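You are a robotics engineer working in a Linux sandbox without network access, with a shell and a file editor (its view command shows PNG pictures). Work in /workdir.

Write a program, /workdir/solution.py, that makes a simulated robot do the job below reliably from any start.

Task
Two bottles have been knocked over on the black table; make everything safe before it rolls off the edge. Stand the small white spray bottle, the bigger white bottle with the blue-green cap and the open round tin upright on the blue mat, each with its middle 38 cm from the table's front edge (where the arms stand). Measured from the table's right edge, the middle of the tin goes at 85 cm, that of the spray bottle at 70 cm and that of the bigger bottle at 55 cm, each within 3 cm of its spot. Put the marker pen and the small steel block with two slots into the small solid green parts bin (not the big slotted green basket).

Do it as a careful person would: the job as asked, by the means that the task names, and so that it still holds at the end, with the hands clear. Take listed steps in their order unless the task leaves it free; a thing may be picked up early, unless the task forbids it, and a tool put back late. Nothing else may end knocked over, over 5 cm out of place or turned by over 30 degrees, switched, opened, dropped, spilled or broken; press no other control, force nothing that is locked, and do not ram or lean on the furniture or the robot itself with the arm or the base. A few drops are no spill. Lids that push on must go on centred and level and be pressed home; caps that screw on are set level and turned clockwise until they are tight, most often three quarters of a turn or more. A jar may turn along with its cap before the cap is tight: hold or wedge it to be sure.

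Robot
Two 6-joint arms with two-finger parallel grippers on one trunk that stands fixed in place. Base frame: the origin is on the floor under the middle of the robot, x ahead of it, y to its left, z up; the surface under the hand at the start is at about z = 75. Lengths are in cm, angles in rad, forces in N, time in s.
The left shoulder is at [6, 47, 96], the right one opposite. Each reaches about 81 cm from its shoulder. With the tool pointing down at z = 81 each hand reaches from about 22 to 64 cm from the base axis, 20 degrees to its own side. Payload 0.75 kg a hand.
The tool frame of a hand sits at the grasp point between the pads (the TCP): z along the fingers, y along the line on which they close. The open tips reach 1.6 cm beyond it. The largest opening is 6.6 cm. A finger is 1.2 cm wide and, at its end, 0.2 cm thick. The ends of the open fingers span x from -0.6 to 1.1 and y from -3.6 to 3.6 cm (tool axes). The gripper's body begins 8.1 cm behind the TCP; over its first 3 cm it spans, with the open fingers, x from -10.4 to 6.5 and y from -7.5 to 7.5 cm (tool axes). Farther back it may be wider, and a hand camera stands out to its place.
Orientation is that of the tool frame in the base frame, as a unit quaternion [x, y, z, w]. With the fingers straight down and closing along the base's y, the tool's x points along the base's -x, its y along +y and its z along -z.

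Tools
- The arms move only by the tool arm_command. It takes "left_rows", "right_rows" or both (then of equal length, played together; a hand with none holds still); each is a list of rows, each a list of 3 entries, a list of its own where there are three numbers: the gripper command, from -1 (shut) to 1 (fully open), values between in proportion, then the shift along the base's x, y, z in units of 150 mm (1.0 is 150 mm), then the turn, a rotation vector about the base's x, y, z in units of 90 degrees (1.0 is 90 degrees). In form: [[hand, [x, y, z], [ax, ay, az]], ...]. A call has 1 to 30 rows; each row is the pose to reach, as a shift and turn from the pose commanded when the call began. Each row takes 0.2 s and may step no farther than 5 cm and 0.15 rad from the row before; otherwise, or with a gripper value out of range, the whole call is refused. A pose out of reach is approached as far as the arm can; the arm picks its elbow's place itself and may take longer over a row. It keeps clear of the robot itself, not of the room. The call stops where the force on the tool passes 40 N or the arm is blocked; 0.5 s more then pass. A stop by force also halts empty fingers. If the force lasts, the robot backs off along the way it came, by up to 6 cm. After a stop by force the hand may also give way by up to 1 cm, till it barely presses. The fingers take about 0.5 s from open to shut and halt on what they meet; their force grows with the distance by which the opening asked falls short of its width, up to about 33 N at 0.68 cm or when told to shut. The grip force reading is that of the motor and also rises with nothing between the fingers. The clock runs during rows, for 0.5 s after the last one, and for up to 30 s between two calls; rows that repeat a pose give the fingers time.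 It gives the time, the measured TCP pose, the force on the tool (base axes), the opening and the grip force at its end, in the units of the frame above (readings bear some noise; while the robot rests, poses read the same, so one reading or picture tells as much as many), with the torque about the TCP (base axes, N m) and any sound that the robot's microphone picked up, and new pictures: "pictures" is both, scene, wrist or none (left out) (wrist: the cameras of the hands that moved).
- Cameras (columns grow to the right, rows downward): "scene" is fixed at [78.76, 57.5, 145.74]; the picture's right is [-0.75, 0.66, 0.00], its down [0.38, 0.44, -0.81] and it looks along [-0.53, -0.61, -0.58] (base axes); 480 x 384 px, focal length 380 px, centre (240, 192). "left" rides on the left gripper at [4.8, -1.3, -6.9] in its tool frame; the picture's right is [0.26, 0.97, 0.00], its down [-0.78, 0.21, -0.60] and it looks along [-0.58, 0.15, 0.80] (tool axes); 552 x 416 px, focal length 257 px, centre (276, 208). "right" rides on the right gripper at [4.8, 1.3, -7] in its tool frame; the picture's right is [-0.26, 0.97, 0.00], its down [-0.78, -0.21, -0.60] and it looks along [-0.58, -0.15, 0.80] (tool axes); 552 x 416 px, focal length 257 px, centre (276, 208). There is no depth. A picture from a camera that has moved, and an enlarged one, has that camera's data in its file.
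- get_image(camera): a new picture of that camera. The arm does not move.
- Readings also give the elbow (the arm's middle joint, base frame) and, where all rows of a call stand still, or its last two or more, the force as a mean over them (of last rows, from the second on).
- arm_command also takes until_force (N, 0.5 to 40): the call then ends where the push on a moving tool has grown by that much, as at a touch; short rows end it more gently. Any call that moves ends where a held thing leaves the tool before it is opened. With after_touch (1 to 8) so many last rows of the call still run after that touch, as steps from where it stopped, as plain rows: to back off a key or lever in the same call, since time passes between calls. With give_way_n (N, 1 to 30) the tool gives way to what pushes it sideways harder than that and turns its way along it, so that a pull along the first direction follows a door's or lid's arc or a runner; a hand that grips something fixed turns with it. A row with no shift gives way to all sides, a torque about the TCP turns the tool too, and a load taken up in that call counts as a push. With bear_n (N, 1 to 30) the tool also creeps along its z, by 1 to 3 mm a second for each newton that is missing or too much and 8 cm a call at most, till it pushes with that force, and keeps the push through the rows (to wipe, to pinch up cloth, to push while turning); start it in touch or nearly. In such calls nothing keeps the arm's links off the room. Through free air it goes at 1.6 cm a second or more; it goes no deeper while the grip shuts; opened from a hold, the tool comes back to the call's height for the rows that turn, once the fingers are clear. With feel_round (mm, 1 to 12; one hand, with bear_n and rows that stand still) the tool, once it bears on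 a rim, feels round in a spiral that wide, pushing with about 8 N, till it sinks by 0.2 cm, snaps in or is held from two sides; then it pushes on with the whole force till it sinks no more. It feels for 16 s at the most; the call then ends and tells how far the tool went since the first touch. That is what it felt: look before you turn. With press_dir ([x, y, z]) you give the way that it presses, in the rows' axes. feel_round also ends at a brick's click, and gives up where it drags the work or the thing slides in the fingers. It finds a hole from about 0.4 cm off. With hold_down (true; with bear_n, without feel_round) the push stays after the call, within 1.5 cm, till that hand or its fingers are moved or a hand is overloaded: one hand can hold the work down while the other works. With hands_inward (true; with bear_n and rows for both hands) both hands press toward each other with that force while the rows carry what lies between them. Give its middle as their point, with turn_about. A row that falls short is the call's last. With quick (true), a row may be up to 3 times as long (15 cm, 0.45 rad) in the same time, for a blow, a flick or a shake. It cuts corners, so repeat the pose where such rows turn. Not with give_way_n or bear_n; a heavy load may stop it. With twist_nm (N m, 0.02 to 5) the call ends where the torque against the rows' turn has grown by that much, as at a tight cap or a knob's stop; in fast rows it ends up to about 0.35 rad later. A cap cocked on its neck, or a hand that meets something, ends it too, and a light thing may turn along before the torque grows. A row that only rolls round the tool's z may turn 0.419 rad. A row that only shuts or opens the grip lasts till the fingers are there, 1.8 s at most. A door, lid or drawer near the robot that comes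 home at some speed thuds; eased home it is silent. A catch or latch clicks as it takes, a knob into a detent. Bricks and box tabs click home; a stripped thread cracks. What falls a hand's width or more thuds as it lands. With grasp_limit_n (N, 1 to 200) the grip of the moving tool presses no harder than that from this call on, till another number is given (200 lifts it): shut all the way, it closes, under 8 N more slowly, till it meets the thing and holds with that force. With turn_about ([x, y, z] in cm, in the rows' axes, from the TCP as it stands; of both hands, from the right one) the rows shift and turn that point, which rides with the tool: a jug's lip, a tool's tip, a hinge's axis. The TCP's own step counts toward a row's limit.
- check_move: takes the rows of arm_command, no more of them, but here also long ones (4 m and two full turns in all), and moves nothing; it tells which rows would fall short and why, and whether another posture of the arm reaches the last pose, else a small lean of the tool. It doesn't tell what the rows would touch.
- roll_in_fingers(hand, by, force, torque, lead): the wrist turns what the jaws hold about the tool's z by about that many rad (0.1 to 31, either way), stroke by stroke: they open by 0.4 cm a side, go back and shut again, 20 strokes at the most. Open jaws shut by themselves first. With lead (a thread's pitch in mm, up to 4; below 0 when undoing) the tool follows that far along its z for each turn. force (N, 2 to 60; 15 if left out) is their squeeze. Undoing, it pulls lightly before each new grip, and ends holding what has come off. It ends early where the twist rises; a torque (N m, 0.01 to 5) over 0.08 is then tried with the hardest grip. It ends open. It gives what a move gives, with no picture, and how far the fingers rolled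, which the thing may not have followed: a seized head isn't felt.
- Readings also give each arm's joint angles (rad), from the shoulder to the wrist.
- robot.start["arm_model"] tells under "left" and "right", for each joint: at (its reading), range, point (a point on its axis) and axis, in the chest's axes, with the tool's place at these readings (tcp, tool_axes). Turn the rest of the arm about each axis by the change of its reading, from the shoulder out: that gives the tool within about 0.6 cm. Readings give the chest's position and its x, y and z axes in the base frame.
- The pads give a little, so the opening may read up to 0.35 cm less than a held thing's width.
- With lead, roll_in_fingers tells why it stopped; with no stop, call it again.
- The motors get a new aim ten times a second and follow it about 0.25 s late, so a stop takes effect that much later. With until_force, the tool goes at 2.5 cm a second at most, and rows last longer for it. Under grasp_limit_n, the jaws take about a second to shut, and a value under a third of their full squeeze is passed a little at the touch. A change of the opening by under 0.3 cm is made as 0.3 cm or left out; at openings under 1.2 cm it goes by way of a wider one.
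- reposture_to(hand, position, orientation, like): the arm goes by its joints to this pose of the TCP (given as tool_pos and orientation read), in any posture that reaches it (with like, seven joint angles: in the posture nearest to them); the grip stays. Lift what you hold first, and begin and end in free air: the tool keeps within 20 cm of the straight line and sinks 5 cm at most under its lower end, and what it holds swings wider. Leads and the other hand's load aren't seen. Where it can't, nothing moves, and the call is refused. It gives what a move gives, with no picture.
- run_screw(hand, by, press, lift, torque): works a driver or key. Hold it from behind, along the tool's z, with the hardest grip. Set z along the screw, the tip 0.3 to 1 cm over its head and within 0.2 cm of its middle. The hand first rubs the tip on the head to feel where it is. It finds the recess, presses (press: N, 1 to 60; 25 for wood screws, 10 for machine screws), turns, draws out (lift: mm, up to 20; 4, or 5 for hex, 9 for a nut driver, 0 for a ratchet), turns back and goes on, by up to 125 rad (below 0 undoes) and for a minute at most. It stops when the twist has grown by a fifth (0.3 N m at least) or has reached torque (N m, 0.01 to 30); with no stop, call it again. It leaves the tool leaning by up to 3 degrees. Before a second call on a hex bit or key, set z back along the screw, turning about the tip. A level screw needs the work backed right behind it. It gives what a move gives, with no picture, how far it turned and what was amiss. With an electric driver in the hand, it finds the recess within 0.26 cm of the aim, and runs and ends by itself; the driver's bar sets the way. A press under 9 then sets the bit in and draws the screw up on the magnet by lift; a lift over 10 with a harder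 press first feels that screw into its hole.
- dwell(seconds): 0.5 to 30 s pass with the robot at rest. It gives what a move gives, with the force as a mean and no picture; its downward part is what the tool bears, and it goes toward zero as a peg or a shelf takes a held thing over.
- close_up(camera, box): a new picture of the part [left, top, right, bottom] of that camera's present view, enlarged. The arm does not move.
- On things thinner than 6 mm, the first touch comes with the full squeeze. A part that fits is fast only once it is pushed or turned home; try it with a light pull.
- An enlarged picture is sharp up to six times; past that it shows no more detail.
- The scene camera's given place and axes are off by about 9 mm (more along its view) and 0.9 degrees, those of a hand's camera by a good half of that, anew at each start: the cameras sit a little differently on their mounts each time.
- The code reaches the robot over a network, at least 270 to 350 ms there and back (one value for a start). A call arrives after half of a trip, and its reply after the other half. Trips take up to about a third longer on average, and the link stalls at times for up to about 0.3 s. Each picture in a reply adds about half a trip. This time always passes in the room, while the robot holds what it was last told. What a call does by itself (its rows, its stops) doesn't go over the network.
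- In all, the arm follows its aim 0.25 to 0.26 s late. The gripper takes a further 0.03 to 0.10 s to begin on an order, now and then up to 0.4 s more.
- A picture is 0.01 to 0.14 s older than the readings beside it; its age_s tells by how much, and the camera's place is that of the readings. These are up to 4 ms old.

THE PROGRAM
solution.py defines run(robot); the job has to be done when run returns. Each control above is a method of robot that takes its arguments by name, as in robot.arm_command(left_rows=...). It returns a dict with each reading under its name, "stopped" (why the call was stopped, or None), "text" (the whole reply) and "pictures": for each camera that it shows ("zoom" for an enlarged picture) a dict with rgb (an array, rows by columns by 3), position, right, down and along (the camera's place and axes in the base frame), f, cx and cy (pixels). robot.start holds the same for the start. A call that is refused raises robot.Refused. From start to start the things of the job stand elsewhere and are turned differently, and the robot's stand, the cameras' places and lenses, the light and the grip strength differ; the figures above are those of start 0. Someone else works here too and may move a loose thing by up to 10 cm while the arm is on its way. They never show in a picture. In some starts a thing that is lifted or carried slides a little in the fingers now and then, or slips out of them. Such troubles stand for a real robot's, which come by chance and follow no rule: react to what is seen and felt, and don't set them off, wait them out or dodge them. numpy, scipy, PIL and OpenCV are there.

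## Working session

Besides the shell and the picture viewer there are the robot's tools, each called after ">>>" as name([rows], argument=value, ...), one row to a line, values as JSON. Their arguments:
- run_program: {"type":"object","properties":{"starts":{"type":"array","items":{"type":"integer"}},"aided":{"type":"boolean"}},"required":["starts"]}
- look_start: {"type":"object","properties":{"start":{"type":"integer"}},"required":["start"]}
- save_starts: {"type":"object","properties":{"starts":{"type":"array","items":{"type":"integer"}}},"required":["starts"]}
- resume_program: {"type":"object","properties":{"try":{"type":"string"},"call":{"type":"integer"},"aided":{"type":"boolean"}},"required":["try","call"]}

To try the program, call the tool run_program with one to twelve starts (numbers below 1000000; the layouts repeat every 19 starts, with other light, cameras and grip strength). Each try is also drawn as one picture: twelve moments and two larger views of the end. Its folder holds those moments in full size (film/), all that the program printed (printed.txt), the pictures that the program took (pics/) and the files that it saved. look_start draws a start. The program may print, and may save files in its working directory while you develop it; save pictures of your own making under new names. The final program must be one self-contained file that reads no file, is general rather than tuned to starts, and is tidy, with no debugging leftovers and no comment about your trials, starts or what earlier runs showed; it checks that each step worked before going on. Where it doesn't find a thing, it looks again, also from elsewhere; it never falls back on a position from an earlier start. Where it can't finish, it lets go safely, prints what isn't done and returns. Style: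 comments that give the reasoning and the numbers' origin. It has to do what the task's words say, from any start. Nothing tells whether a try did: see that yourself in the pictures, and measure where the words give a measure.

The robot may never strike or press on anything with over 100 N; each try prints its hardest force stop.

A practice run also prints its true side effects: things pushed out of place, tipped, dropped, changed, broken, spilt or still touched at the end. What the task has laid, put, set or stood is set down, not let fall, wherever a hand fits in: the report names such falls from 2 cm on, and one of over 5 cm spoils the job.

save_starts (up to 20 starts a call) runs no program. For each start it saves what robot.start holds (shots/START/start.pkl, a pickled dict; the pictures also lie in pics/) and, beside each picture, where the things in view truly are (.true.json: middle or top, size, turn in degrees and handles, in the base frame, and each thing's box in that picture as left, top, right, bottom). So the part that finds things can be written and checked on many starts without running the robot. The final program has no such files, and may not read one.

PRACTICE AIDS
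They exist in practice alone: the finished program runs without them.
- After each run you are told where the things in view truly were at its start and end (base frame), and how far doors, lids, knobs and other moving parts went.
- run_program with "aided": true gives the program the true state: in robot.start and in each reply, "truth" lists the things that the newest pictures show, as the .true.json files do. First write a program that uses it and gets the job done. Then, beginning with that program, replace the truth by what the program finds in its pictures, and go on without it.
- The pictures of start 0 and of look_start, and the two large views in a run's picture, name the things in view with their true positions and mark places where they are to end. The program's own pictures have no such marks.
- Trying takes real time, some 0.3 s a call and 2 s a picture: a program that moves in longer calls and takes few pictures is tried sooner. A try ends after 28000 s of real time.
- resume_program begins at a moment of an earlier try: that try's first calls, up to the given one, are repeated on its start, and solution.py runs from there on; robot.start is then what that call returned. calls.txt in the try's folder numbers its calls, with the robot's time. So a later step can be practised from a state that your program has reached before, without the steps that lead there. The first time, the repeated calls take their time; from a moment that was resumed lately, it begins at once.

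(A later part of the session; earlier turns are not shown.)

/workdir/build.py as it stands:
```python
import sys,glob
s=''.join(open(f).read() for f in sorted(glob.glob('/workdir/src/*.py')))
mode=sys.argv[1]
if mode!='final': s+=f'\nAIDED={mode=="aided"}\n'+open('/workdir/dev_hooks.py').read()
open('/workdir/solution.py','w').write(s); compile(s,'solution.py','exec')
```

```bash
cd /workdir && cat src/50_arm.py src/70_eyes.py
```

```text
# ------------------------------------------------------------------------------ moving the arms
class Rig:
    """The robot and its newest readings."""

    def __init__(self, robot):
        self.robot, self.joints, self.gaps, self.forces = robot, {}, {}, {}
        self._note(robot.start)

    def _note(self, reply):
        for hand in HANDS:
            if f"{hand}_joint angles" in reply:
                self.joints[hand] = np.array(reply[f"{hand}_joint angles"])[JOINTS]
                self.gaps[hand], self.forces[hand] = reply[f"{hand}_finger_gap"], reply[f"{hand}_force"]

    def call(self, control, **arguments):
        try:
            reply = getattr(self.robot, control)(**arguments)
        except self.robot.Refused as refusal:
            raise Mishap(f"{control} was refused: {refusal}") from refusal
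        self._note(reply)
        return reply

    def views(self, reply):
        return [View(picture, "scene" if name == "zoom" else name, dict(self.joints), dict(self.gaps))
                for name, picture in reply["pictures"].items()]


class Arm:
    """Moves one arm along joint paths, commanding ahead of them by what sag and friction take."""

    ROW_TIME = 0.2

    def __init__(self, rig, hand, model):
        self.rig, self.hand, self.model = rig, hand, model
        self.goal = self.q  # where the joints are meant to be
        self.aim = None  # what they were last told; None if the robot has changed that by itself
        self.way = np.ones(6)  # each joint's last direction
        self.learnt = {1: np.zeros(6), -1: np.zeros(6)}  # additions to the lead, by direction
        self.opening = OPEN

    @property
    def q(self):
        return self.rig.joints[self.hand]

    @property
    def gap(self):
        return self.rig.gaps[self.hand]

    @property
    def pose(self):
        return self.model.true_tool(self.q)

    @property
    def target(self):
        return self.model.true_tool(self.goal)

    def holds(self, shape):
        """Whether the shut fingers stand as far apart as this thing is wide; the pads give a little."""
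        return max(shape.width - 0.7, 0.1) < self.gap < shape.width + 0.5

    def miss(self):
        """How far the TCP is from where it is meant to be."""
        return (self.pose - self.target)[:3, 3]

    def _lead(self, q, way):
        """Command less resting angle, as measured on this arm; the shoulder's grows with its load."""
        reach = self.model.reach(q)
        up = np.array([3, 6 - 0.22 * reach, 1, 3, 5, 5]) / 1000 + self.learnt[1]
        down = np.array([-3, -0.85 * reach, -15, -3, -5, -4]) / 1000 + self.learnt[-1]
        return np.where(way > 0, up, down)

    def _anchor(self):
        """Rows count from the last command, so make that known by commanding the present pose."""
        aim = self.q + (self._lead(self.q, 1) + self._lead(self.q, -1)) / 2
        pose = self.model.tool(aim)
        self.rig.call("reposture_to", hand=self.hand, position=pose[:3, 3].tolist(),
                      orientation=Rotation.from_matrix(pose[:3, :3]).as_quat().tolist(),
                      like=np.insert(aim, 2, 0).tolist())
        self.aim = aim

    def _in_rows(self, aims):
        """Split the steps that a change of lead has made longer than a row may be (5 cm, 0.15 rad)."""
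        rows = [self.aim]
        for aim in aims:
            before, after = self.model.tool(rows[-1]), self.model.tool(aim)
            size = max(length(after[:3, 3] - before[:3, 3]) / 4.7, length(turn_between(before, after)) / 0.14)
            rows += list(np.linspace(rows[-1], aim, int(size) + 2)[1:])
        return rows[1:]

    def _play(self, aims):
        """Send joint aims as rows; a stop ends in a Mishap."""
        while aims:
            if self.aim is None:
                self._anchor()
            origin, aims = self.model.tool(self.aim), self._in_rows(aims)
            batch, aims = aims[:30], aims[30:]
            poses = self.model.tool(np.array(batch))
            rows = [[2 * self.opening / OPEN - 1, ((pose[:3, 3] - origin[:3, 3]) / 15).tolist(),
                     (turn_between(origin, pose) / (np.pi / 2)).tolist()] for pose in poses]
            stopped = self.rig.call("arm_command", **{f"{self.hand}_rows": rows})["stopped"]
            if stopped:
                self.aim, self.goal = None, self.q
                raise (Dropped if "left the tool" in stopped else Mishap)(f"the {self.hand} arm stopped: {stopped}")
            # The robot pulls back a command that is left about 5 cm ahead of the hand.
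            self.aim = batch[-1] if length((poses[-1] - self.model.tool(self.q))[:3, 3]) < 4.6 else None

    def _arrive(self, aims):
        """Play aims that end at the goal, and leave the command close to the hand."""
        if self.way[1] < 0 and self.model.reach(self.goal) > 50:
            # Far out, raising the shoulder takes 4 to 5 cm of lead; once it is there, friction holds it with less.
            aims = aims + 2 * aims[-1:] + [aims[-1] + [0, 0.02, 0, 0, 0, 0]]
        self._play(aims)

    def follow(self, path, speed):
        """Drive along a joint path, with no part of the hand much faster than `speed`."""
        path = np.vstack([self.goal, path])
        tools = self.model.tool(path)
        turns = Rotation.from_matrix(tools[1:, :3, :3] @ np.swapaxes(tools[:-1, :3, :3], 1, 2)).magnitude()
        # Rows needed for each piece, by its length, its turn and its fastest joint; a row may turn 0.15 rad.
        needs = np.maximum.reduce([length(np.diff(tools[:, :3, 3], axis=0)) / (speed * self.ROW_TIME),
                                   turns / min(0.12, 0.012 * speed), np.abs(np.diff(path, axis=0)).max(1) / 0.12])
        marks = np.append(0, np.cumsum(needs + 1e-9))
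        stops = np.linspace(0, marks[-1], int(np.ceil(marks[-1])) + 1)[1:]
        aims, turned_at = [], self.goal
        for q in np.column_stack([np.interp(stops, marks, joint) for joint in path.T]):
            # A joint counts as reversed only once it has to go back by a noticeable angle.
            reverses = (q - turned_at) * self.way < -0.002
            self.way = np.where(reverses, -self.way, self.way)
            turned_at = np.where((q - turned_at) * self.way > 0, q, turned_at)
            aims.append(q + self._lead(q, self.way))
        self.goal = path[-1]
        self._arrive(aims)

    def straight(self, pose):
        """Move the tool to a pose along a straight line, slowly, as this is done among the things."""
        start = self.target
        shares = np.linspace(0, 1, int(length(pose[:3, 3] - start[:3, 3])) + 2)[1:, None]
        turns = Rotation.from_rotvec(shares * turn_between(start, pose)).as_matrix()
        path = self.model.motors(frame(turns @ start[:3, :3], start[:3, 3] + shares * (pose - start)[:3, 3]))
        if self.model.room(path).min() < -0.15 or np.abs(np.diff(np.vstack([self.q, path]), axis=0)).max() > 0.6:
            raise Mishap(f"a straight move is out of the {self.hand} arm's range")
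        self.follow(path, 6.0)

    def settle(self, tolerance=0.25, limit=1.5):
        """Take out what is left of the error; one beyond `limit` means that something is in the way."""
        for _ in range(3):
            miss, error = length(self.miss()), self.goal - self.q
            if miss > limit:
                self.aim, self.goal, self.learnt = None, self.q, {way: np.zeros(6) for way in self.learnt}
                raise Mishap(f"the {self.hand} hand is {miss:.1f} cm off its way")
            if miss < tolerance:
                return
            for way in self.learnt:
                self.learnt[way] = np.clip(self.learnt[way] + 0.6 * error * (self.way == way), -0.015, 0.015)
            self.way = np.where(error * self.way * self.model.LEVERS < -0.2, -self.way, self.way)
            self._arrive([self.goal + self._lead(self.goal, self.way)])

    def touch_down(self, depth):
        """Go on down in steps till something bears the hand, and stop pressing; False if nothing does."""
        start, free_lag, free_force = self.target, self.miss()[2], self.rig.forces[self.hand][2]
        # The arm is the softer the farther it reaches: far out a touch shows as lag, close by as force.
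        # While the joints keep their direction, their friction changes the force by 4 N at most.
        step = 0.009 * self.model.reach(self.q)
        for gone in np.arange(step, depth, step):
            self.straight(shifted(start, -gone * UP))
            if self.miss()[2] - free_lag > 0.9 * step or self.rig.forces[self.hand][2] - free_force > 7:
                self.goal = self.q
                self._arrive([self.goal + self._lead(self.goal, self.way)])
                return True
        return False

    def grip(self, opening):
        """Set the fingers and give them time to get there."""
        if self.aim is None:
            self._anchor()
        self.opening = opening
        self._play([self.aim] * 2)


# ------------------------------------------------------------------------------------- looking
def rivals(shape, pose):
    """Other poses whose outline shares long edges with this one's, so that a fit could not tell."""
    if shape is BIN or shape.round and pose[2, 2] > 0.7:
        return []
    axis = pose[:3, 2 if shape.round else 0]
    others = [shifted(pose, by * axis) for by in (-7.5, -5.0, -2.5, 2.5, 5.0, 7.5)]
    if shape is PEN:
        # Its black cap hardly shows on the black table, so it may lie end for end about its white barrel.
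        others.append(pose @ frame(np.diag([1.0, -1, -1]), 2 * shape.solids[0].pose[:3, 3]))
    return others


class Eyes:
    """Takes the pictures and keeps the things' poses in line with them."""

    # Chance edges bear out about 0.3 of an outline, a look-alike up to half, a thing in plain view 0.7 or more.
    # Finding a thing anew takes the most; in the hand's shade, less has to do for one that is known to be there.
    FOUND, SURE, DOUBTFUL = 0.58, 0.5, 0.38
    ENOUGH = 25  # samples, which is about a third of an outline

    def __init__(self, rig, calibration, planner):
        self.rig, self.calibration, self.planner, self.things = rig, calibration, planner, planner.things
        self.overview = next(view for view in rig.views(rig.robot.start) if view.camera == "scene")

    def _take(self, control, **arguments):
        view, = self.rig.views(self.rig.call(control, **arguments))
        self.calibration.place(view)
        return view

    def wrist(self, hand):
        return self._take("get_image", camera=hand)

    def scene(self, middle, width):
        """An enlarged picture of `width` cm around a point, from the fixed camera."""
        view = self.overview
        size = np.array(view.rgb.shape[1::-1])
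        half = size / 2 * np.clip(width * view.f / view.depth(middle) / size[0], 0.2, 1)
        centre = np.clip(view.project(middle), half, size - half)
        return self._take("close_up", camera="scene", box=[int(edge) for edge in (*(centre - half), *(centre + half))])

    def screens(self, thing):
        """All that could hide a thing."""
        others = [other for other in self.things.values() if other is not thing and other.pose is not None]
        return self.planner.fixed + [solid for other in others for solid in other.solids()]

    def in_bin(self, points):
        """Which points are within the bin's walls, seen from above."""
        bin_ = self.things[BIN].pose
        if bin_ is None:
            return np.zeros(points.shape[:-1], bool)
        return (np.abs((points[..., :2] - bin_[:2, 3]) @ bin_[:2, :2]) < BIN_INSIDE).all(-1)

    def note(self, thing, pose):
        """Take a pose as known, and with it whether the thing is where the task wants it."""
        thing.pose, thing.searches = pose, 0
        if thing.spot is not None:
            # Half of the 3 cm allowed is left for the error of the measurement.
            thing.placed = thing.stance() == "upright" and length(pose[:2, 3] - thing.spot) < 1.5
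        elif thing.shape is not BIN:
            thing.placed = bool(self.in_bin(pose[:3, 3]))

    def _credible(self, thing, sighting):
        """Whether a sighting is clear, well on the table, and where nothing else is known to be."""
        pose = sighting.pose
        # The block's plain bright top has the most look-alikes, such as labels and displays.
        least = self.FOUND + 0.08 * (thing.shape is BLOCK)
        if sighting.score < least or sighting.seen < 2 * self.ENOUGH or self.planner.table.inside(pose[:3, 3]) < 1.2:
            return False
        points, body = carry(pose, thing.shape.points), thing.shape.solids[0].moved(pose)
        others = [other for other in self.things.values() if other is not thing and other.pose is not None]
        return (clearance(points, self.planner.fixed) > -1.2
                and all(body.distance(other.pose[:3, 3]) > -0.3 and clearance(points, other.solids()) > -0.6
                        for other in others))

    def find(self, things, views, reach=np.inf):
        """Search for things, within `reach` of their hints."""
        # The big things come first, as they may hide parts of the small ones.
        self._find_on_table([thing for thing in things if thing.shape not in (PEN, BLOCK)], views, reach)
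        small = [thing for thing in things if thing.shape in (PEN, BLOCK)]
        expected = [thing for thing in small if thing.hint is not None and self.in_bin(thing.hint)]
        for thing in expected:
            self.find_in_bin(thing, views, self.FOUND)
        self._find_on_table([thing for thing in small if thing.pose is None], views, reach)
        for thing in small:
            if thing.pose is None and thing not in expected:
                self.find_in_bin(thing, views, self.FOUND)

    def _find_on_table(self, things, views, reach):
        places, found = map_places(COARSE), []
        open_ = (self.planner.table.inside(places) > 0) & (places[..., 0] > PLATE[..., 0].max()) & ~self.in_bin(places)
        for thing in things:
            area = open_ if thing.hint is None else open_ & (length(places - thing.hint[:2]) < reach)
            found += [(each, thing) for each in search(thing.shape, views, area, self.screens(thing))]
        # White things resemble each other, so the clearest sightings claim their places first.
        clearest = {thing: max([each.score for each, owner in found if owner is thing], default=0) for thing in things}
        for sighting, thing in sorted(found, key=lambda pair: (-clearest[pair[1]], -pair[0].support)):
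            if thing.pose is None and self._credible(thing, sighting):
                if thing.hint is not None and length(sighting.pose[:3, 3] - thing.hint) < 1:
                    thing.alarms += 1
                self.note(thing, sighting.pose)

    def find_in_bin(self, thing, views, least):
        """Whether a thing shows in the bin; the block may lean on the pen there."""
        lifts = (BIN_FLOOR,) if thing.shape is PEN else (BIN_FLOOR, BIN_FLOOR + 1.2)
        area = self.in_bin(map_places(COARSE))
        found = [each for lift in lifts for each in search(thing.shape, views, area, self.screens(thing), lift)
                 if each.score >= least and each.seen >= self.ENOUGH and self.in_bin(each.pose[:3, 3])]
        if found:
            self.note(thing, max(found, key=lambda each: each.support).pose)
        return bool(found)

    def _best_fit(self, thing, pose, others, views, **freedom):
        """The fit from a pose, unless one from the other poses is clearly better."""
        screens = self.screens(thing)
        own = fit_outline(thing.shape, pose, views, screens, **freedom)
        fits = [fit_outline(thing.shape, other, views, screens, **freedom) for other in others]
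        fits = [each for each in fits if each.score > self.DOUBTFUL and each.support > 1.1 * abs(own.support) + 2]
        return max(fits, key=lambda each: each.support, default=own)

    def check(self, thing, view, refine=False):
        """Whether a thing is still at its place, as far as a view shows; if not, it is lost.

        With `refine`, the view is close enough to improve the pose.
        """
        def sight(view):
            return self._best_fit(thing, thing.pose, rivals(thing.shape, thing.pose), [view])

        def shift(sighting):
            return length(sighting.pose[:3, 3] - thing.pose[:3, 3])

        first = sight(view)
        if first.seen >= self.ENOUGH and first.score >= self.SURE and shift(first) < 1.5:
            if refine:
                thing.pose = first.pose
            return True
        if first.seen < self.ENOUGH and not refine:
            return True
        # In doubt the fixed camera is a second witness. Each false alarm about a thing lowers the bar for it.
        witnesses = [each for each in (first, sight(self.scene(thing.pose[:3, 3], 35))) if each.seen >= self.ENOUGH]
        scores = [each.score * (shift(each) < 2 or thing.alarms > 1) for each in witnesses]
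        weights = [each.seen for each in witnesses]
        if not scores or np.average(scores, weights=weights) >= self.DOUBTFUL * 0.7 ** thing.alarms:
            return True
        print(f"The {thing.shape.name} is not where it was.")
        thing.lose()
        return False

    def check_all(self, view, but=None):
        """Check all things that stand free in a view; tells whether none is lost."""
        return all([self.check(thing, view) for thing in self.things.values()
                    if thing is not but and thing.pose is not None and not (thing.placed and thing.spot is None)])

    def watch(self):
        """Check with the fixed camera that nothing has moved."""
        places = np.array([thing.pose[:3, 3] for thing in self.things.values() if thing.pose is not None])
        if len(places):
            self.check_all(self.scene((places.min(0) + places.max(0)) / 2, length(np.ptp(places, axis=0)) + 15))

    def in_hand(self, arm, thing, views):
        """The pose of the held thing, which may have slid or swung between the fingers."""
        tool, pose = arm.pose, thing.pose
        slips = [(x, 0, z, 0, turn, 0) for x, z, turn in itertools.product((-1.5, 0, 1.5), (0, 1.5), (-0.25, 0, 0.25))]
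        others = [tool @ nudge(slip) @ np.linalg.inv(tool) @ pose for slip in slips] + rivals(thing.shape, pose)
        # Nothing slides upward, so a fit that says so has caught on the wrong edges.
        others = [other for other in others if other[2, 3] < pose[2, 3] + 0.5]
        sighting = self._best_fit(thing, pose, others, views, spread=IN_HAND, axes=tool)
        clear = sighting.score > self.DOUBTFUL and sighting.seen >= self.ENOUGH
        return sighting.pose if clear and sighting.pose[2, 3] < pose[2, 3] + 0.7 else pose
```

```bash
cd /workdir && python build.py final && python lint.py && wc -l solution.py && grep -n "open(\|pickle\|dbg\|truth\|import " solution.py && md5sum solution.py && cp solution.py /tmp/final_v1.py
```

```text
1985 lines
1985 solution.py
9:import functools
10:import itertools
11:from dataclasses import dataclass, field, replace
12:from typing import NamedTuple
14:import cv2
15:import numpy as np
16:from scipy import ndimage
17:from scipy.spatial.transform import Rotation
5740fde670da7da33e3648268e2b3fd3  solution.py
```

>>> run_program(starts=[200,201,202,203,204,205,206,207,208,209,210,211], aided=false)

```text
start 200: the program ran to its end; ended at 394 s after 224 calls; force stops 0; side effects: none; picture: runs/021_start200/film.png
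truly, at the start (base frame, cm): white spray bottle middle [46.8, 8.7, 77.2], turned -83.0 degrees; blue mat top [64.0, 5.0, 75.0], turned -90.0 degrees; refill bottle middle [44.0, -13.2, 82.9], turned -90.0 degrees; cream tin middle [38.4, 30.6, 78.3], turned 151.0 degrees; gauge block middle [37.0, -3.4, 76.0], turned -174.0 degrees; green spare bin middle [30.7, -45.6, 78.7], turned -133.0 degrees; marker pen middle [39.6, 7.5, 75.8], turned -99.0 degrees; refill cap middle [44.0, -13.2, 90.4], turned -90.0 degrees; spray head middle [47.8, 8.9, 77.2], turned -83.0 degrees; spray button middle [54.2, 9.6, 77.2], slid to -0.0 (shut 0.0, open 0.5)
truly, at the end (base frame, cm): white spray bottle middle [61.5, 8.2, 80.4], turned 180.0 degrees; blue mat top [64.0, 5.0, 75.0], turned -90.0 degrees; refill bottle middle [61.1, -6.3, 82.9], turned -120.0 degrees; cream tin middle [61.2, 24.0, 78.3], turned 139.0 degrees; gauge block middle [32.1, -45.1, 77.5], turned 48.0 degrees; green spare bin middle [30.7, -45.6, 78.7], turned -133.0 degrees; marker pen middle [30.0, -46.5, 76.2], turned -47.0 degrees; parts scale tare button middle [51.4, -57.3, 76.9], slid to -0.0 (shut 0.0, open 0.2)
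truly, parts that move: spray button slides from 0 (shut) to 5 (open) mm: -0 at the start, -0 to -0 on the way, -0 at the end; parts scale tare button slides from 0 (shut) to 2 (open) mm: -0 at the start, -0 to -0 on the way, -0 at the end; counter key slides from 0 (shut) to 6 (open) mm: -0 at the start, -0 to -0 on the way, -0 at the end; reset knob turns from 0 (shut) to 360 (open) degrees: -0 at the start, -0 to -0 on the way, -0 at the end
All five things are in their places.

start 201: the program ran to its end; ended at 395 s after 231 calls; force stops 0; side effects: none; picture: runs/021_start201/film.png
truly, at the start (base frame, cm): white spray bottle middle [37.0, 5.4, 80.4], turned -90.0 degrees; blue mat top [59.0, 5.0, 75.0], turned -90.0 degrees; refill bottle middle [39.0, -13.2, 82.9], turned -90.0 degrees; cream tin middle [30.3, 32.1, 78.3], turned 45.0 degrees; gauge block middle [26.8, -9.2, 76.0], turned -14.0 degrees; green spare bin middle [31.4, -31.9, 78.7], turned -139.0 degrees; marker pen middle [37.3, 15.7, 75.9], turned -112.0 degrees; refill cap middle [39.0, -13.2, 90.4], turned -90.0 degrees; spray button middle [37.0, 5.4, 87.8], slid to -0.0 (shut 0.0, open 0.5); spray head middle [37.0, 5.4, 81.3], turned -90.0 degrees; counter key middle [47.9, -34.0, 80.8], slid to -0.0 (shut 0.0, open 0.6)
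truly, at the end (base frame, cm): white spray bottle middle [56.5, 8.6, 80.4], turned -60.0 degrees; blue mat top [59.0, 5.0, 75.0], turned -90.0 degrees; refill bottle middle [56.2, -6.3, 82.9], turned -150.0 degrees; cream tin middle [56.1, 23.6, 78.3], turned 36.0 degrees; gauge block middle [29.3, -32.2, 77.5], turned 37.0 degrees; green spare bin middle [31.0, -32.2, 78.7], turned -139.0 degrees; marker pen middle [31.5, -31.7, 76.4], turned -52.0 degrees; parts scale tare button middle [46.4, -57.3, 76.9], slid to -0.0 (shut 0.0, open 0.2); parts scale middle [55.0, -51.8, 75.9], turned -90.0 degrees; counter key middle [47.9, -34.0, 80.8], slid to -0.0 (shut 0.0, open 0.6); reset knob middle [47.7, -36.9, 78.0], turned to -0.0 degrees (shut 0.0, open 360.0)
truly, parts that move: spray button slides from 0 (shut) to 5 (open) mm: -0 at the start, -0 to -0 on the way, -0 at the end; counter key slides from 0 (shut) to 6 (open) mm: -0 at the start, -0 to -0 on the way, -0 at the end; parts scale tare button slides from 0 (shut) to 2 (open) mm: -0 at the start, -0 to -0 on the way, -0 at the end; reset knob turns from 0 (shut) to 360 (open) degrees: -0 at the start, -0 to -0 on the way, -0 at the end
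The marker pen is not where it was.
All five things are in their places.

start 202: the program ran to its end; ended at 592 s after 357 calls; force stops 0; side effects: none; picture: runs/021_start202/film.png
truly, at the start (base frame, cm): white spray bottle middle [42.0, 0.4, 80.4], turned -90.0 degrees; blue mat top [64.0, 0.0, 75.0], turned -90.0 degrees; refill bottle middle [44.0, -18.2, 82.9], turned -90.0 degrees; cream tin middle [37.5, 12.8, 78.3], turned 118.0 degrees; gauge block middle [50.8, -6.2, 76.0], turned -83.0 degrees; green spare bin middle [33.6, -29.9, 78.7], turned 178.0 degrees; marker pen middle [43.6, 5.0, 75.9], turned -175.0 degrees; refill cap middle [44.0, -18.2, 90.4], turned -90.0 degrees; spray button middle [42.0, 0.4, 87.8], slid to -0.0 (shut 0.0, open 0.5); spray head middle [42.0, 0.4, 81.3], turned -90.0 degrees; counter key middle [52.9, -39.0, 80.8], slid to -0.0 (shut 0.0, open 0.6)
truly, at the end (base frame, cm): white spray bottle middle [61.2, 4.0, 80.4], turned -105.0 degrees; blue mat top [64.0, 0.0, 75.0], turned -90.0 degrees; refill bottle middle [61.2, -11.1, 82.9], turned -121.0 degrees; cream tin middle [61.2, 19.1, 78.3], turned 138.0 degrees; gauge block middle [32.2, -28.7, 77.6], turned -2.0 degrees; green spare bin middle [33.5, -29.9, 78.7], turned 178.0 degrees; marker pen middle [33.6, -29.4, 76.2], turned -94.0 degrees; parts scale tare button middle [51.4, -62.3, 76.9], slid to -0.0 (shut 0.0, open 0.2); counter key middle [52.9, -39.0, 80.8], slid to -0.0 (shut 0.0, open 0.6)
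truly, parts that move: spray button slides from 0 (shut) to 5 (open) mm: -0 at the start, -0 to -0 on the way, -0 at the end; counter key slides from 0 (shut) to 6 (open) mm: -0 at the start, -0 to -0 on the way, -0 at the end; parts scale tare button slides from 0 (shut) to 2 (open) mm: -0 at the start, -0 to -0 on the way, -0 at the end; reset knob turns from 0 (shut) to 360 (open) degrees: -0 at the start, -0 to -0 on the way, -0 at the end
The steel block is not where it was.
Trouble: the left arm stopped: stopped in row 6 (left hand): the held thing left the tool; the commanded pose is now the measured one.
All five things are in their places.

start 203: the program ran to its end; ended at 414 s after 246 calls; force stops 0; side effects: none; picture: runs/021_start203/film.png
truly, at the start (base frame, cm): white spray bottle middle [42.0, 30.6, 80.4], turned -89.0 degrees; blue mat top [64.0, 30.0, 75.0], turned -90.0 degrees; refill bottle middle [44.1, 11.7, 82.9], turned -90.0 degrees; cream tin middle [39.3, 53.9, 78.3], turned -62.0 degrees; gauge block middle [30.3, 13.5, 76.0], turned -148.0 degrees; green spare bin middle [29.8, -21.1, 78.7], turned -164.0 degrees; marker pen middle [39.0, 13.5, 75.9], turned -117.0 degrees; spray button middle [42.0, 30.6, 87.8], slid to -0.0 (shut 0.0, open 0.5); spray head middle [42.0, 30.6, 81.3], turned -89.0 degrees; refill cap middle [44.1, 11.7, 90.4], turned -90.0 degrees
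truly, at the end (base frame, cm): white spray bottle middle [61.2, 33.8, 80.4], turned -61.0 degrees; blue mat top [64.0, 30.0, 75.0], turned -90.0 degrees; refill bottle middle [61.2, 19.0, 82.9], turned -106.0 degrees; cream tin middle [61.0, 48.6, 78.3], turned -66.0 degrees; gauge block middle [29.5, -20.2, 78.1], turned -165.0 degrees; green spare bin middle [29.7, -21.3, 78.8], turned -164.0 degrees; marker pen middle [29.6, -21.2, 76.3], turned -75.0 degrees
truly, parts that move: spray button slides from 0 (shut) to 5 (open) mm: -0 at the start, -0 to -0 on the way, -0 at the end; counter key slides from 0 (shut) to 6 (open) mm: -0 at the start, -0 to -0 on the way, -0 at the end; reset knob turns from 0 (shut) to 360 (open) degrees: -0 at the start, -0 to -0 on the way, -0 at the end; parts scale tare button slides from 0 (shut) to 2 (open) mm: -0 at the start, -0 to -0 on the way, -0 at the end
All five things are in their places.

start 204: the program ran to its end; ended at 373 s after 216 calls; force stops 0; side effects: none; picture: runs/021_start204/film.png
truly, at the start (base frame, cm): white spray bottle middle [42.0, 5.4, 80.4], turned -90.0 degrees; blue mat top [64.0, 5.0, 75.0], turned -90.0 degrees; refill bottle middle [44.0, -13.2, 82.9], turned -90.0 degrees; cream tin middle [38.0, 30.0, 78.3], turned -118.0 degrees; gauge block middle [44.5, -24.0, 76.0], turned 115.0 degrees; green spare bin middle [31.2, -43.9, 78.7], turned -64.0 degrees; marker pen middle [42.2, 14.4, 75.9], turned -165.0 degrees; refill cap middle [44.0, -13.2, 90.4], turned -90.0 degrees; spray button middle [42.0, 5.4, 87.8], slid to -0.0 (shut 0.0, open 0.5); spray head middle [42.0, 5.4, 81.3], turned -90.0 degrees
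truly, at the end (base frame, cm): white spray bottle middle [61.3, 8.5, 80.4], turned -27.0 degrees; blue mat top [64.0, 5.0, 75.0], turned -90.0 degrees; refill bottle middle [61.2, -7.1, 82.9], turned -118.0 degrees; cream tin middle [61.1, 23.8, 78.3], turned -116.0 degrees; gauge block middle [31.1, -42.4, 77.5], turned 115.0 degrees; green spare bin middle [31.2, -43.9, 78.7], turned -64.0 degrees; marker pen middle [31.7, -44.5, 76.3], turned 23.0 degrees; parts scale tare button middle [51.4, -57.3, 76.9], slid to -0.0 (shut 0.0, open 0.2)
truly, parts that move: spray button slides from 0 (shut) to 5 (open) mm: -0 at the start, -0 to -0 on the way, -0 at the end; parts scale tare button slides from 0 (shut) to 2 (open) mm: -0 at the start, -0 to -0 on the way, -0 at the end; counter key slides from 0 (shut) to 6 (open) mm: -0 at the start, -0 to -0 on the way, -0 at the end; reset knob turns from 0 (shut) to 360 (open) degrees: -0 at the start, -0 to -0 on the way, -0 at the end
Trouble: the right hand is 3.2 cm off its way.
All five things are in their places.

start 205: the program ran to its end; ended at 335 s after 189 calls; force stops 0; side effects: none; picture: runs/021_start205/film.png
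truly, at the start (base frame, cm): white spray bottle middle [42.0, 0.4, 80.4], turned -90.0 degrees; blue mat top [64.0, 0.0, 75.0], turned -90.0 degrees; refill bottle middle [44.0, -18.2, 82.9], turned -90.0 degrees; cream tin middle [36.7, 10.9, 78.3], turned 96.0 degrees; gauge block middle [31.1, -20.7, 76.0], turned -143.0 degrees; green spare bin middle [35.7, -42.1, 78.7], turned 80.0 degrees; marker pen middle [41.0, -9.0, 75.9], turned -120.0 degrees; refill cap middle [44.0, -18.2, 90.4], turned -90.0 degrees; spray button middle [42.0, 0.4, 87.8], slid to -0.0 (shut 0.0, open 0.5); spray head middle [42.0, 0.4, 81.3], turned -90.0 degrees; counter key middle [52.9, -39.0, 80.8], slid to -0.0 (shut 0.0, open 0.6)
truly, at the end (base frame, cm): white spray bottle middle [61.4, 3.5, 80.4], turned -46.0 degrees; blue mat top [64.0, 0.0, 75.0], turned -90.0 degrees; refill bottle middle [60.8, -11.3, 82.9], turned -150.0 degrees; cream tin middle [61.5, 18.2, 78.3], turned 103.0 degrees; gauge block middle [36.6, -43.8, 77.6], turned -98.0 degrees; green spare bin middle [35.6, -42.3, 78.7], turned 80.0 degrees; marker pen middle [36.1, -41.8, 76.3], turned 172.0 degrees; parts scale tare button middle [51.4, -62.3, 76.9], slid to -0.0 (shut 0.0, open 0.2); counter key middle [52.9, -39.0, 80.8], slid to -0.0 (shut 0.0, open 0.6)
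truly, parts that move: spray button slides from 0 (shut) to 5 (open) mm: -0 at the start, -0 to -0 on the way, -0 at the end; counter key slides from 0 (shut) to 6 (open) mm: -0 at the start, -0 to -0 on the way, -0 at the end; reset knob turns from 0 (shut) to 360 (open) degrees: -0 at the start, -0 to -0 on the way, -0 at the end; parts scale tare button slides from 0 (shut) to 2 (open) mm: -0 at the start, -0 to -0 on the way, -0 at the end
All five things are in their places.

start 206: the program ran to its end; ended at 426 s after 267 calls; force stops 0; side effects: none; picture: runs/021_start206/film.png
truly, at the start (base frame, cm): white spray bottle middle [37.2, 9.1, 77.1], turned -52.0 degrees; blue mat top [54.0, 5.0, 75.0], turned -90.0 degrees; refill bottle middle [34.0, -13.2, 82.9], turned -90.0 degrees; cream tin middle [28.1, 26.9, 78.3], turned -109.0 degrees; gauge block middle [41.4, -11.3, 76.0], turned -147.0 degrees; green spare bin middle [26.9, -36.0, 78.7], turned -9.0 degrees; marker pen middle [29.7, -0.5, 75.8], turned 135.0 degrees; refill cap middle [34.0, -13.2, 90.4], turned -90.0 degrees; spray head middle [38.0, 9.7, 77.1], turned -52.0 degrees; spray button middle [43.1, 13.7, 77.1], slid to -0.0 (shut 0.0, open 0.5); counter key middle [42.9, -34.0, 80.8], slid to -0.0 (shut 0.0, open 0.6); tally counter middle [42.5, -34.0, 77.3], turned -90.0 degrees
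truly, at the end (base frame, cm): white spray bottle middle [51.9, 8.8, 80.4], turned -63.0 degrees; refill bottle middle [51.8, -5.6, 82.9], turned -89.0 degrees; cream tin middle [51.7, 23.8, 78.3], turned -96.0 degrees; gauge block middle [28.3, -35.9, 77.7], turned -9.0 degrees; green spare bin middle [27.0, -36.0, 78.7], turned -9.0 degrees; marker pen middle [26.6, -36.2, 76.2], turned 77.0 degrees; parts scale tare button middle [41.4, -57.3, 76.9], slid to -0.0 (shut 0.0, open 0.2); parts scale middle [50.0, -51.8, 75.9], turned -90.0 degrees; counter key middle [42.9, -34.0, 80.8], slid to -0.0 (shut 0.0, open 0.6); tally counter middle [42.5, -34.0, 77.3], turned -90.0 degrees
truly, parts that move: spray button slides from 0 (shut) to 5 (open) mm: -0 at the start, -0 to -0 on the way, -0 at the end; counter key slides from 0 (shut) to 6 (open) mm: -0 at the start, -0 to -0 on the way, -0 at the end; parts scale tare button slides from 0 (shut) to 2 (open) mm: -0 at the start, -0 to -0 on the way, -0 at the end; reset knob turns from 0 (shut) to 360 (open) degrees: -0 at the start, -0 to -0 on the way, -0 at the end
Trouble: the left arm stopped: stopped in row 3 (left hand): the held thing left the tool; the commanded pose is now the measured one.
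Trouble: the left arm stopped: stopped in row 5 (left hand): the held thing left the tool; the commanded pose is now the measured one.
The steel block is not where it was.
All five things are in their places.

start 207: the program ran to its end; ended at 354 s after 211 calls; force stops 0; side effects: none; picture: runs/021_start207/film.png
truly, at the start (base frame, cm): white spray bottle middle [37.0, 5.4, 80.4], turned -90.0 degrees; blue mat top [59.0, 5.0, 75.0], turned -90.0 degrees; refill bottle middle [39.0, -13.2, 82.9], turned -90.0 degrees; cream tin middle [29.4, 37.2, 78.3], turned -46.0 degrees; gauge block middle [34.1, -5.4, 76.0], turned -9.0 degrees; green spare bin middle [32.4, -33.3, 78.7], turned 37.0 degrees; marker pen middle [36.7, 16.7, 75.9], turned -71.0 degrees; refill cap middle [39.0, -13.2, 90.4], turned -90.0 degrees; spray button middle [37.0, 5.4, 87.8], slid to -0.0 (shut 0.0, open 0.5); spray head middle [37.0, 5.4, 81.3], turned -90.0 degrees; counter key middle [47.9, -34.0, 80.8], slid to -0.0 (shut 0.0, open 0.6)
truly, at the end (base frame, cm): white spray bottle middle [56.3, 8.6, 80.4], turned -58.0 degrees; blue mat top [59.0, 5.0, 75.0], turned -90.0 degrees; refill bottle middle [56.4, -6.3, 82.9], turned -149.0 degrees; cream tin middle [56.3, 23.9, 78.3], turned -39.0 degrees; gauge block middle [32.7, -33.0, 78.1], turned 36.0 degrees; green spare bin middle [32.4, -33.3, 78.8], turned 37.0 degrees; marker pen middle [32.9, -33.4, 76.3], turned -53.0 degrees; parts scale tare button middle [46.4, -57.3, 76.9], slid to -0.0 (shut 0.0, open 0.2); parts scale middle [55.0, -51.8, 75.9], turned -90.0 degrees
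truly, parts that move: spray button slides from 0 (shut) to 5 (open) mm: -0 at the start, -0 to -0 on the way, -0 at the end; counter key slides from 0 (shut) to 6 (open) mm: -0 at the start, -0 to -0 on the way, -0 at the end; parts scale tare button slides from 0 (shut) to 2 (open) mm: -0 at the start, -0 to -0 on the way, -0 at the end; reset knob turns from 0 (shut) to 360 (open) degrees: -0 at the start, -0 to -0 on the way, -0 at the end
All five things are in their places.

start 208: the program ran to its end; ended at 314 s after 192 calls; force stops 0; side effects: none; picture: runs/021_start208/film.png
truly, at the start (base frame, cm): white spray bottle middle [30.6, 9.2, 77.2], turned 171.0 degrees; blue mat top [54.0, 0.0, 75.0], turned -90.0 degrees; refill bottle middle [34.0, -18.2, 82.9], turned -90.0 degrees; cream tin middle [24.7, 10.0, 78.3], turned 110.0 degrees; gauge block middle [31.6, -7.0, 76.0], turned 65.0 degrees; green spare bin middle [28.3, -26.3, 78.7], turned 72.0 degrees; marker pen middle [32.0, -1.0, 75.8], turned 0.0 degrees; refill cap middle [34.0, -18.2, 90.4], turned -90.0 degrees; spray head middle [30.7, 10.2, 77.2], turned 171.0 degrees; spray button middle [31.7, 16.5, 77.2], slid to -0.0 (shut 0.0, open 0.5); counter key middle [42.9, -39.0, 80.8], slid to -0.0 (shut 0.0, open 0.6)
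truly, at the end (base frame, cm): white spray bottle middle [51.4, 3.6, 80.4], turned 90.0 degrees; blue mat top [54.0, 0.0, 75.0], turned -90.0 degrees; refill bottle middle [51.7, -11.6, 82.9], turned -106.0 degrees; cream tin middle [51.5, 18.6, 78.3], turned 137.0 degrees; gauge block middle [28.5, -24.9, 77.6], turned 71.0 degrees; green spare bin middle [28.3, -26.3, 78.7], turned 72.0 degrees; marker pen middle [28.5, -26.7, 76.2], turned -19.0 degrees; parts scale tare button middle [41.4, -62.3, 76.9], slid to -0.0 (shut 0.0, open 0.2); counter key middle [42.9, -39.0, 80.8], slid to -0.0 (shut 0.0, open 0.6); reset knob middle [42.7, -41.9, 78.0], turned to -0.0 degrees (shut 0.0, open 360.0); parts scale middle [50.0, -56.8, 75.9], turned -90.0 degrees; tally counter middle [42.5, -39.0, 77.3], turned -90.0 degrees
truly, parts that move: spray button slides from 0 (shut) to 5 (open) mm: -0 at the start, -0 to -0 on the way, -0 at the end; counter key slides from 0 (shut) to 6 (open) mm: -0 at the start, -0 to -0 on the way, -0 at the end; parts scale tare button slides from 0 (shut) to 2 (open) mm: -0 at the start, -0 to -0 on the way, -0 at the end; reset knob turns from 0 (shut) to 360 (open) degrees: -0 at the start, -0 to -0 on the way, -0 at the end
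All five things are in their places.

start 209: the program ran to its end; ended at 433 s after 250 calls; force stops 0; side effects: none; picture: runs/021_start209/film.png
truly, at the start (base frame, cm): white spray bottle middle [45.6, -1.7, 77.1], turned -103.0 degrees; blue mat top [59.0, 0.0, 75.0], turned -90.0 degrees; refill bottle middle [39.0, -18.2, 82.9], turned -90.0 degrees; cream tin middle [33.2, 27.0, 78.3], turned 172.0 degrees; gauge block middle [24.7, -11.9, 76.0], turned 52.0 degrees; green spare bin middle [29.6, -30.5, 78.7], turned 61.0 degrees; marker pen middle [28.0, -1.6, 76.0], turned 92.0 degrees; refill cap middle [39.0, -18.2, 90.4], turned -90.0 degrees; spray head middle [46.5, -1.9, 77.1], turned -103.0 degrees
truly, at the end (base frame, cm): white spray bottle middle [56.4, 4.0, 80.4], turned -58.0 degrees; refill bottle middle [55.9, -11.2, 82.9], turned -119.0 degrees; cream tin middle [56.3, 19.0, 78.3], turned -177.0 degrees; gauge block middle [29.4, -30.3, 78.1], turned 60.0 degrees; green spare bin middle [29.6, -30.5, 78.8], turned 61.0 degrees; marker pen middle [29.8, -30.6, 76.4], turned 149.0 degrees; parts scale tare button middle [46.4, -62.3, 76.9], slid to -0.0 (shut 0.0, open 0.2); counter key middle [47.9, -39.0, 80.8], slid to -0.0 (shut 0.0, open 0.6); parts scale middle [55.0, -56.8, 75.9], turned -90.0 degrees; tally counter middle [47.5, -39.0, 77.3], turned -90.0 degrees
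truly, parts that move: parts scale tare button slides from 0 (shut) to 2 (open) mm: -0 at the start, -0 to -0 on the way, -0 at the end; counter key slides from 0 (shut) to 6 (open) mm: -0 at the start, -0 to -0 on the way, -0 at the end; reset knob turns from 0 (shut) to 360 (open) degrees: -0 at the start, -0 to -0 on the way, -0 at the end; spray button slides from 0 (shut) to 5 (open) mm: -0 at the start, -0 to -0 on the way, -0 at the end
The spray bottle is not where it was.
The steel block is not where it was.
All five things are in their places.

start 210: the program ran to its end; ended at 393 s after 232 calls; force stops 0; side effects: none; picture: runs/021_start210/film.png
truly, at the start (base frame, cm): white spray bottle middle [36.9, 10.3, 80.4], turned -90.0 degrees; blue mat top [59.0, 10.0, 75.0], turned -90.0 degrees; refill bottle middle [39.0, -8.2, 82.9], turned -90.0 degrees; cream tin middle [34.7, 29.8, 78.3], turned -25.0 degrees; gauge block middle [35.3, 3.0, 76.0], turned 117.0 degrees; green spare bin middle [26.2, -37.1, 78.7], turned 90.0 degrees; marker pen middle [41.1, 19.4, 75.8], turned -155.0 degrees; spray button middle [36.9, 10.3, 87.8], slid to -0.0 (shut 0.0, open 0.5); spray head middle [36.9, 10.3, 81.3], turned -90.0 degrees; refill cap middle [39.0, -8.2, 90.4], turned -90.0 degrees; parts scale tare button middle [46.4, -52.3, 76.9], slid to -0.0 (shut 0.0, open 0.2); counter key middle [47.9, -29.0, 80.8], slid to -0.0 (shut 0.0, open 0.6); reset knob middle [47.7, -31.9, 78.0], turned to -0.0 degrees (shut 0.0, open 360.0); parts scale middle [55.0, -46.8, 75.9], turned -90.0 degrees; tally counter middle [47.5, -29.0, 77.3], turned -90.0 degrees
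truly, at the end (base frame, cm): white spray bottle middle [56.2, 13.9, 80.4], turned -60.0 degrees; blue mat top [59.0, 10.0, 75.0], turned -90.0 degrees; refill bottle middle [56.5, -1.0, 82.9], turned -90.0 degrees; cream tin middle [56.4, 28.3, 78.3], turned -15.0 degrees; gauge block middle [27.3, -35.7, 77.4], turned 91.0 degrees; green spare bin middle [26.2, -37.1, 78.7], turned 91.0 degrees; marker pen middle [26.8, -38.5, 76.2], turned -3.0 degrees; parts scale tare button middle [46.4, -52.3, 76.9], slid to -0.0 (shut 0.0, open 0.2)
truly, parts that move: spray button slides from 0 (shut) to 5 (open) mm: -0 at the start, -0 to -0 on the way, -0 at the end; parts scale tare button slides from 0 (shut) to 2 (open) mm: -0 at the start, -0 to -0 on the way, -0 at the end; counter key slides from 0 (shut) to 6 (open) mm: -0 at the start, -0 to -0 on the way, -0 at the end; reset knob turns from 0 (shut) to 360 (open) degrees: -0 at the start, -0 to -0 on the way, -0 at the end
The steel block is not where it was.
All five things are in their places.

start 211: the program ran to its end; ended at 353 s after 217 calls; force stops 0; side effects: none; picture: runs/021_start211/film.png
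truly, at the start (base frame, cm): white spray bottle middle [32.0, 5.4, 80.4], turned -90.0 degrees; blue mat top [54.0, 5.0, 75.0], turned -90.0 degrees; refill bottle middle [34.0, -13.2, 82.9], turned -90.0 degrees; cream tin middle [26.9, 24.9, 78.3], turned 40.0 degrees; gauge block middle [37.3, -2.2, 76.0], turned -138.0 degrees; green spare bin middle [28.0, -38.1, 78.7], turned 0.0 degrees; marker pen middle [32.5, 9.8, 75.9], turned -17.0 degrees; refill cap middle [34.0, -13.2, 90.4], turned -90.0 degrees; spray button middle [32.0, 5.4, 87.8], slid to -0.0 (shut 0.0, open 0.5); spray head middle [32.0, 5.4, 81.3], turned -90.0 degrees; counter key middle [42.9, -34.0, 80.8], slid to -0.0 (shut 0.0, open 0.6); tally counter middle [42.5, -34.0, 77.3], turned -90.0 degrees; reset knob middle [42.7, -36.9, 78.0], turned to -0.0 degrees (shut 0.0, open 360.0)
truly, at the end (base frame, cm): white spray bottle middle [51.3, 8.9, 80.4], turned -60.0 degrees; blue mat top [54.0, 5.0, 75.0], turned -90.0 degrees; refill bottle middle [51.5, -5.8, 82.9], turned -90.0 degrees; cream tin middle [51.4, 23.7, 78.3], turned 50.0 degrees; gauge block middle [39.3, -7.1, 77.0], turned 154.0 degrees; green spare bin middle [28.0, -38.1, 78.8], turned 0.0 degrees; marker pen middle [27.9, -39.1, 76.3], turned -90.0 degrees; parts scale tare button middle [41.4, -57.3, 76.9], slid to -0.0 (shut 0.0, open 0.2); parts scale middle [50.0, -51.8, 75.9], turned -90.0 degrees; counter key middle [42.9, -34.0, 80.8], slid to -0.0 (shut 0.0, open 0.6); tally counter middle [42.5, -34.0, 77.3], turned -90.0 degrees
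truly, parts that move: spray button slides from 0 (shut) to 5 (open) mm: -0 at the start, -0 to -0 on the way, -0 at the end; counter key slides from 0 (shut) to 6 (open) mm: -0 at the start, -0 to -0 on the way, -0 at the end; reset knob turns from 0 (shut) to 360 (open) degrees: -0 at the start, -0 to -0 on the way, -0 at the end; parts scale tare button slides from 0 (shut) to 2 (open) mm: -0 at the start, -0 to -0 on the way, -0 at the end
Trouble: the right arm stopped: stopped in row 7 (right hand): the held thing left the tool; the commanded pose is now the measured one.
All five things are in their places.
```

View /workdir/runs/021_start211/film.png

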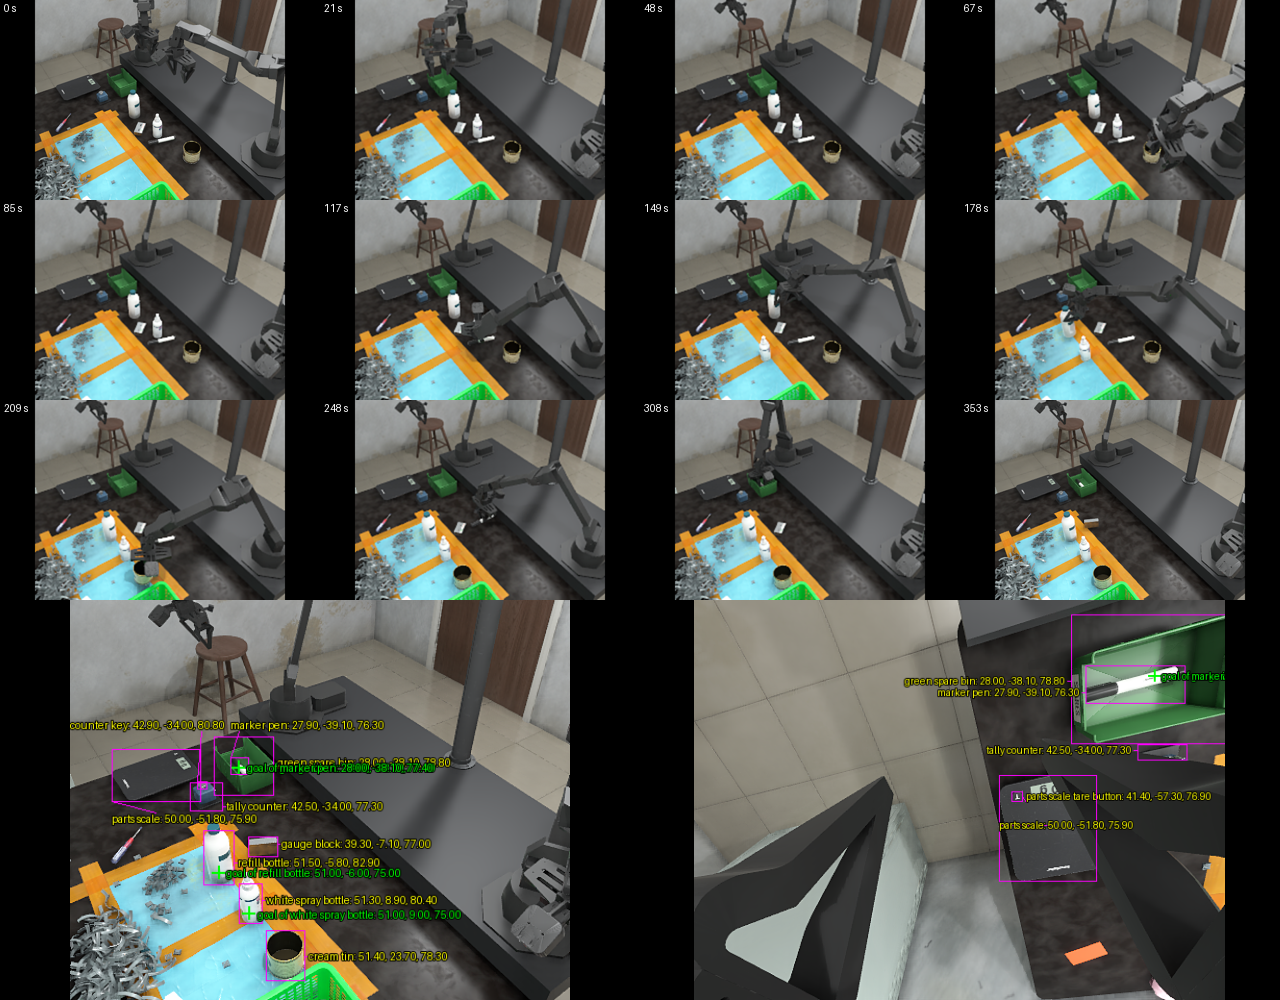

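```bash
cd /workdir/runs/021_start211 && ls && ls pics | tail -40 && tail -60 calls.txt | cut -c1-220 && cat printed.txt
```

```text
calls.txt
film
film.png
pics
printed.txt
solution.py
189_zoom.json
189_zoom.png
195_right.json
195_right.png
197_right.json
197_right.png
199_right.json
199_right.png
201_right.json
201_right.png
206_right.json
206_right.png
207_zoom.json
207_zoom.png
210_right.json
210_right.png
223_right.json
223_right.png
224_zoom.json
224_zoom.png
228_right.json
228_right.png
230_right.json
230_right.png
232_right.json
232_right.png
235_right.json
235_right.png
242_zoom.json
242_zoom.png
245_right.json
245_right.png
246_zoom.json
246_zoom.png
249_right.json
249_right.png
250_zoom.json
250_zoom.png
252_zoom.json
252_zoom.png
158 261.5 s get_image
159 262.0 s close_up
160 269.1 s arm_command
161 275.3 s arm_command
162 276.7 s arm_command
163 277.7 s arm_command
164 277.9 s get_image
165 279.6 s arm_command
166 279.9 s get_image
167 281.5 s arm_command
168 281.8 s get_image
169 283.4 s arm_command
170 283.7 s get_image
171 285.3 s arm_command
172 287.3 s arm_command
173 291.9 s arm_command
174 292.2 s get_image
175 292.7 s close_up
176 294.6 s arm_command
177 296.2 s arm_command
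178 296.4 s get_image
179 298.2 s arm_command
180 299.2 s arm_command
181 300.2 s arm_command
182 301.2 s arm_command
183 302.2 s arm_command
184 303.2 s arm_command
185 304.2 s arm_command
186 305.2 s arm_command
187 306.2 s arm_command
188 308.0 s arm_command
189 310.4 s arm_command
190 310.7 s get_image
191 311.3 s close_up
192 314.9 s arm_command
193 317.1 s arm_command
194 318.7 s arm_command
195 319.0 s get_image
196 320.7 s arm_command
197 321.0 s get_image
198 322.6 s arm_command
199 322.9 s get_image
200 324.6 s arm_command
201 324.8 s get_image
202 326.5 s arm_command
203 328.5 s arm_command
204 331.3 s arm_command
205 332.3 s reposture_to
206 334.3 s arm_command
207 336.7 s arm_command
208 337.0 s close_up
209 338.6 s arm_command
210 340.6 s arm_command
211 340.9 s get_image
212 341.4 s close_up
213 345.3 s arm_command
214 345.6 s get_image
215 346.0 s close_up
216 352.5 s arm_command
217 352.8 s close_up
Trouble: the right arm stopped: stopped in row 7 (right hand): the held thing left the tool; the commanded pose is now the measured one.
All five things are in their places.
```

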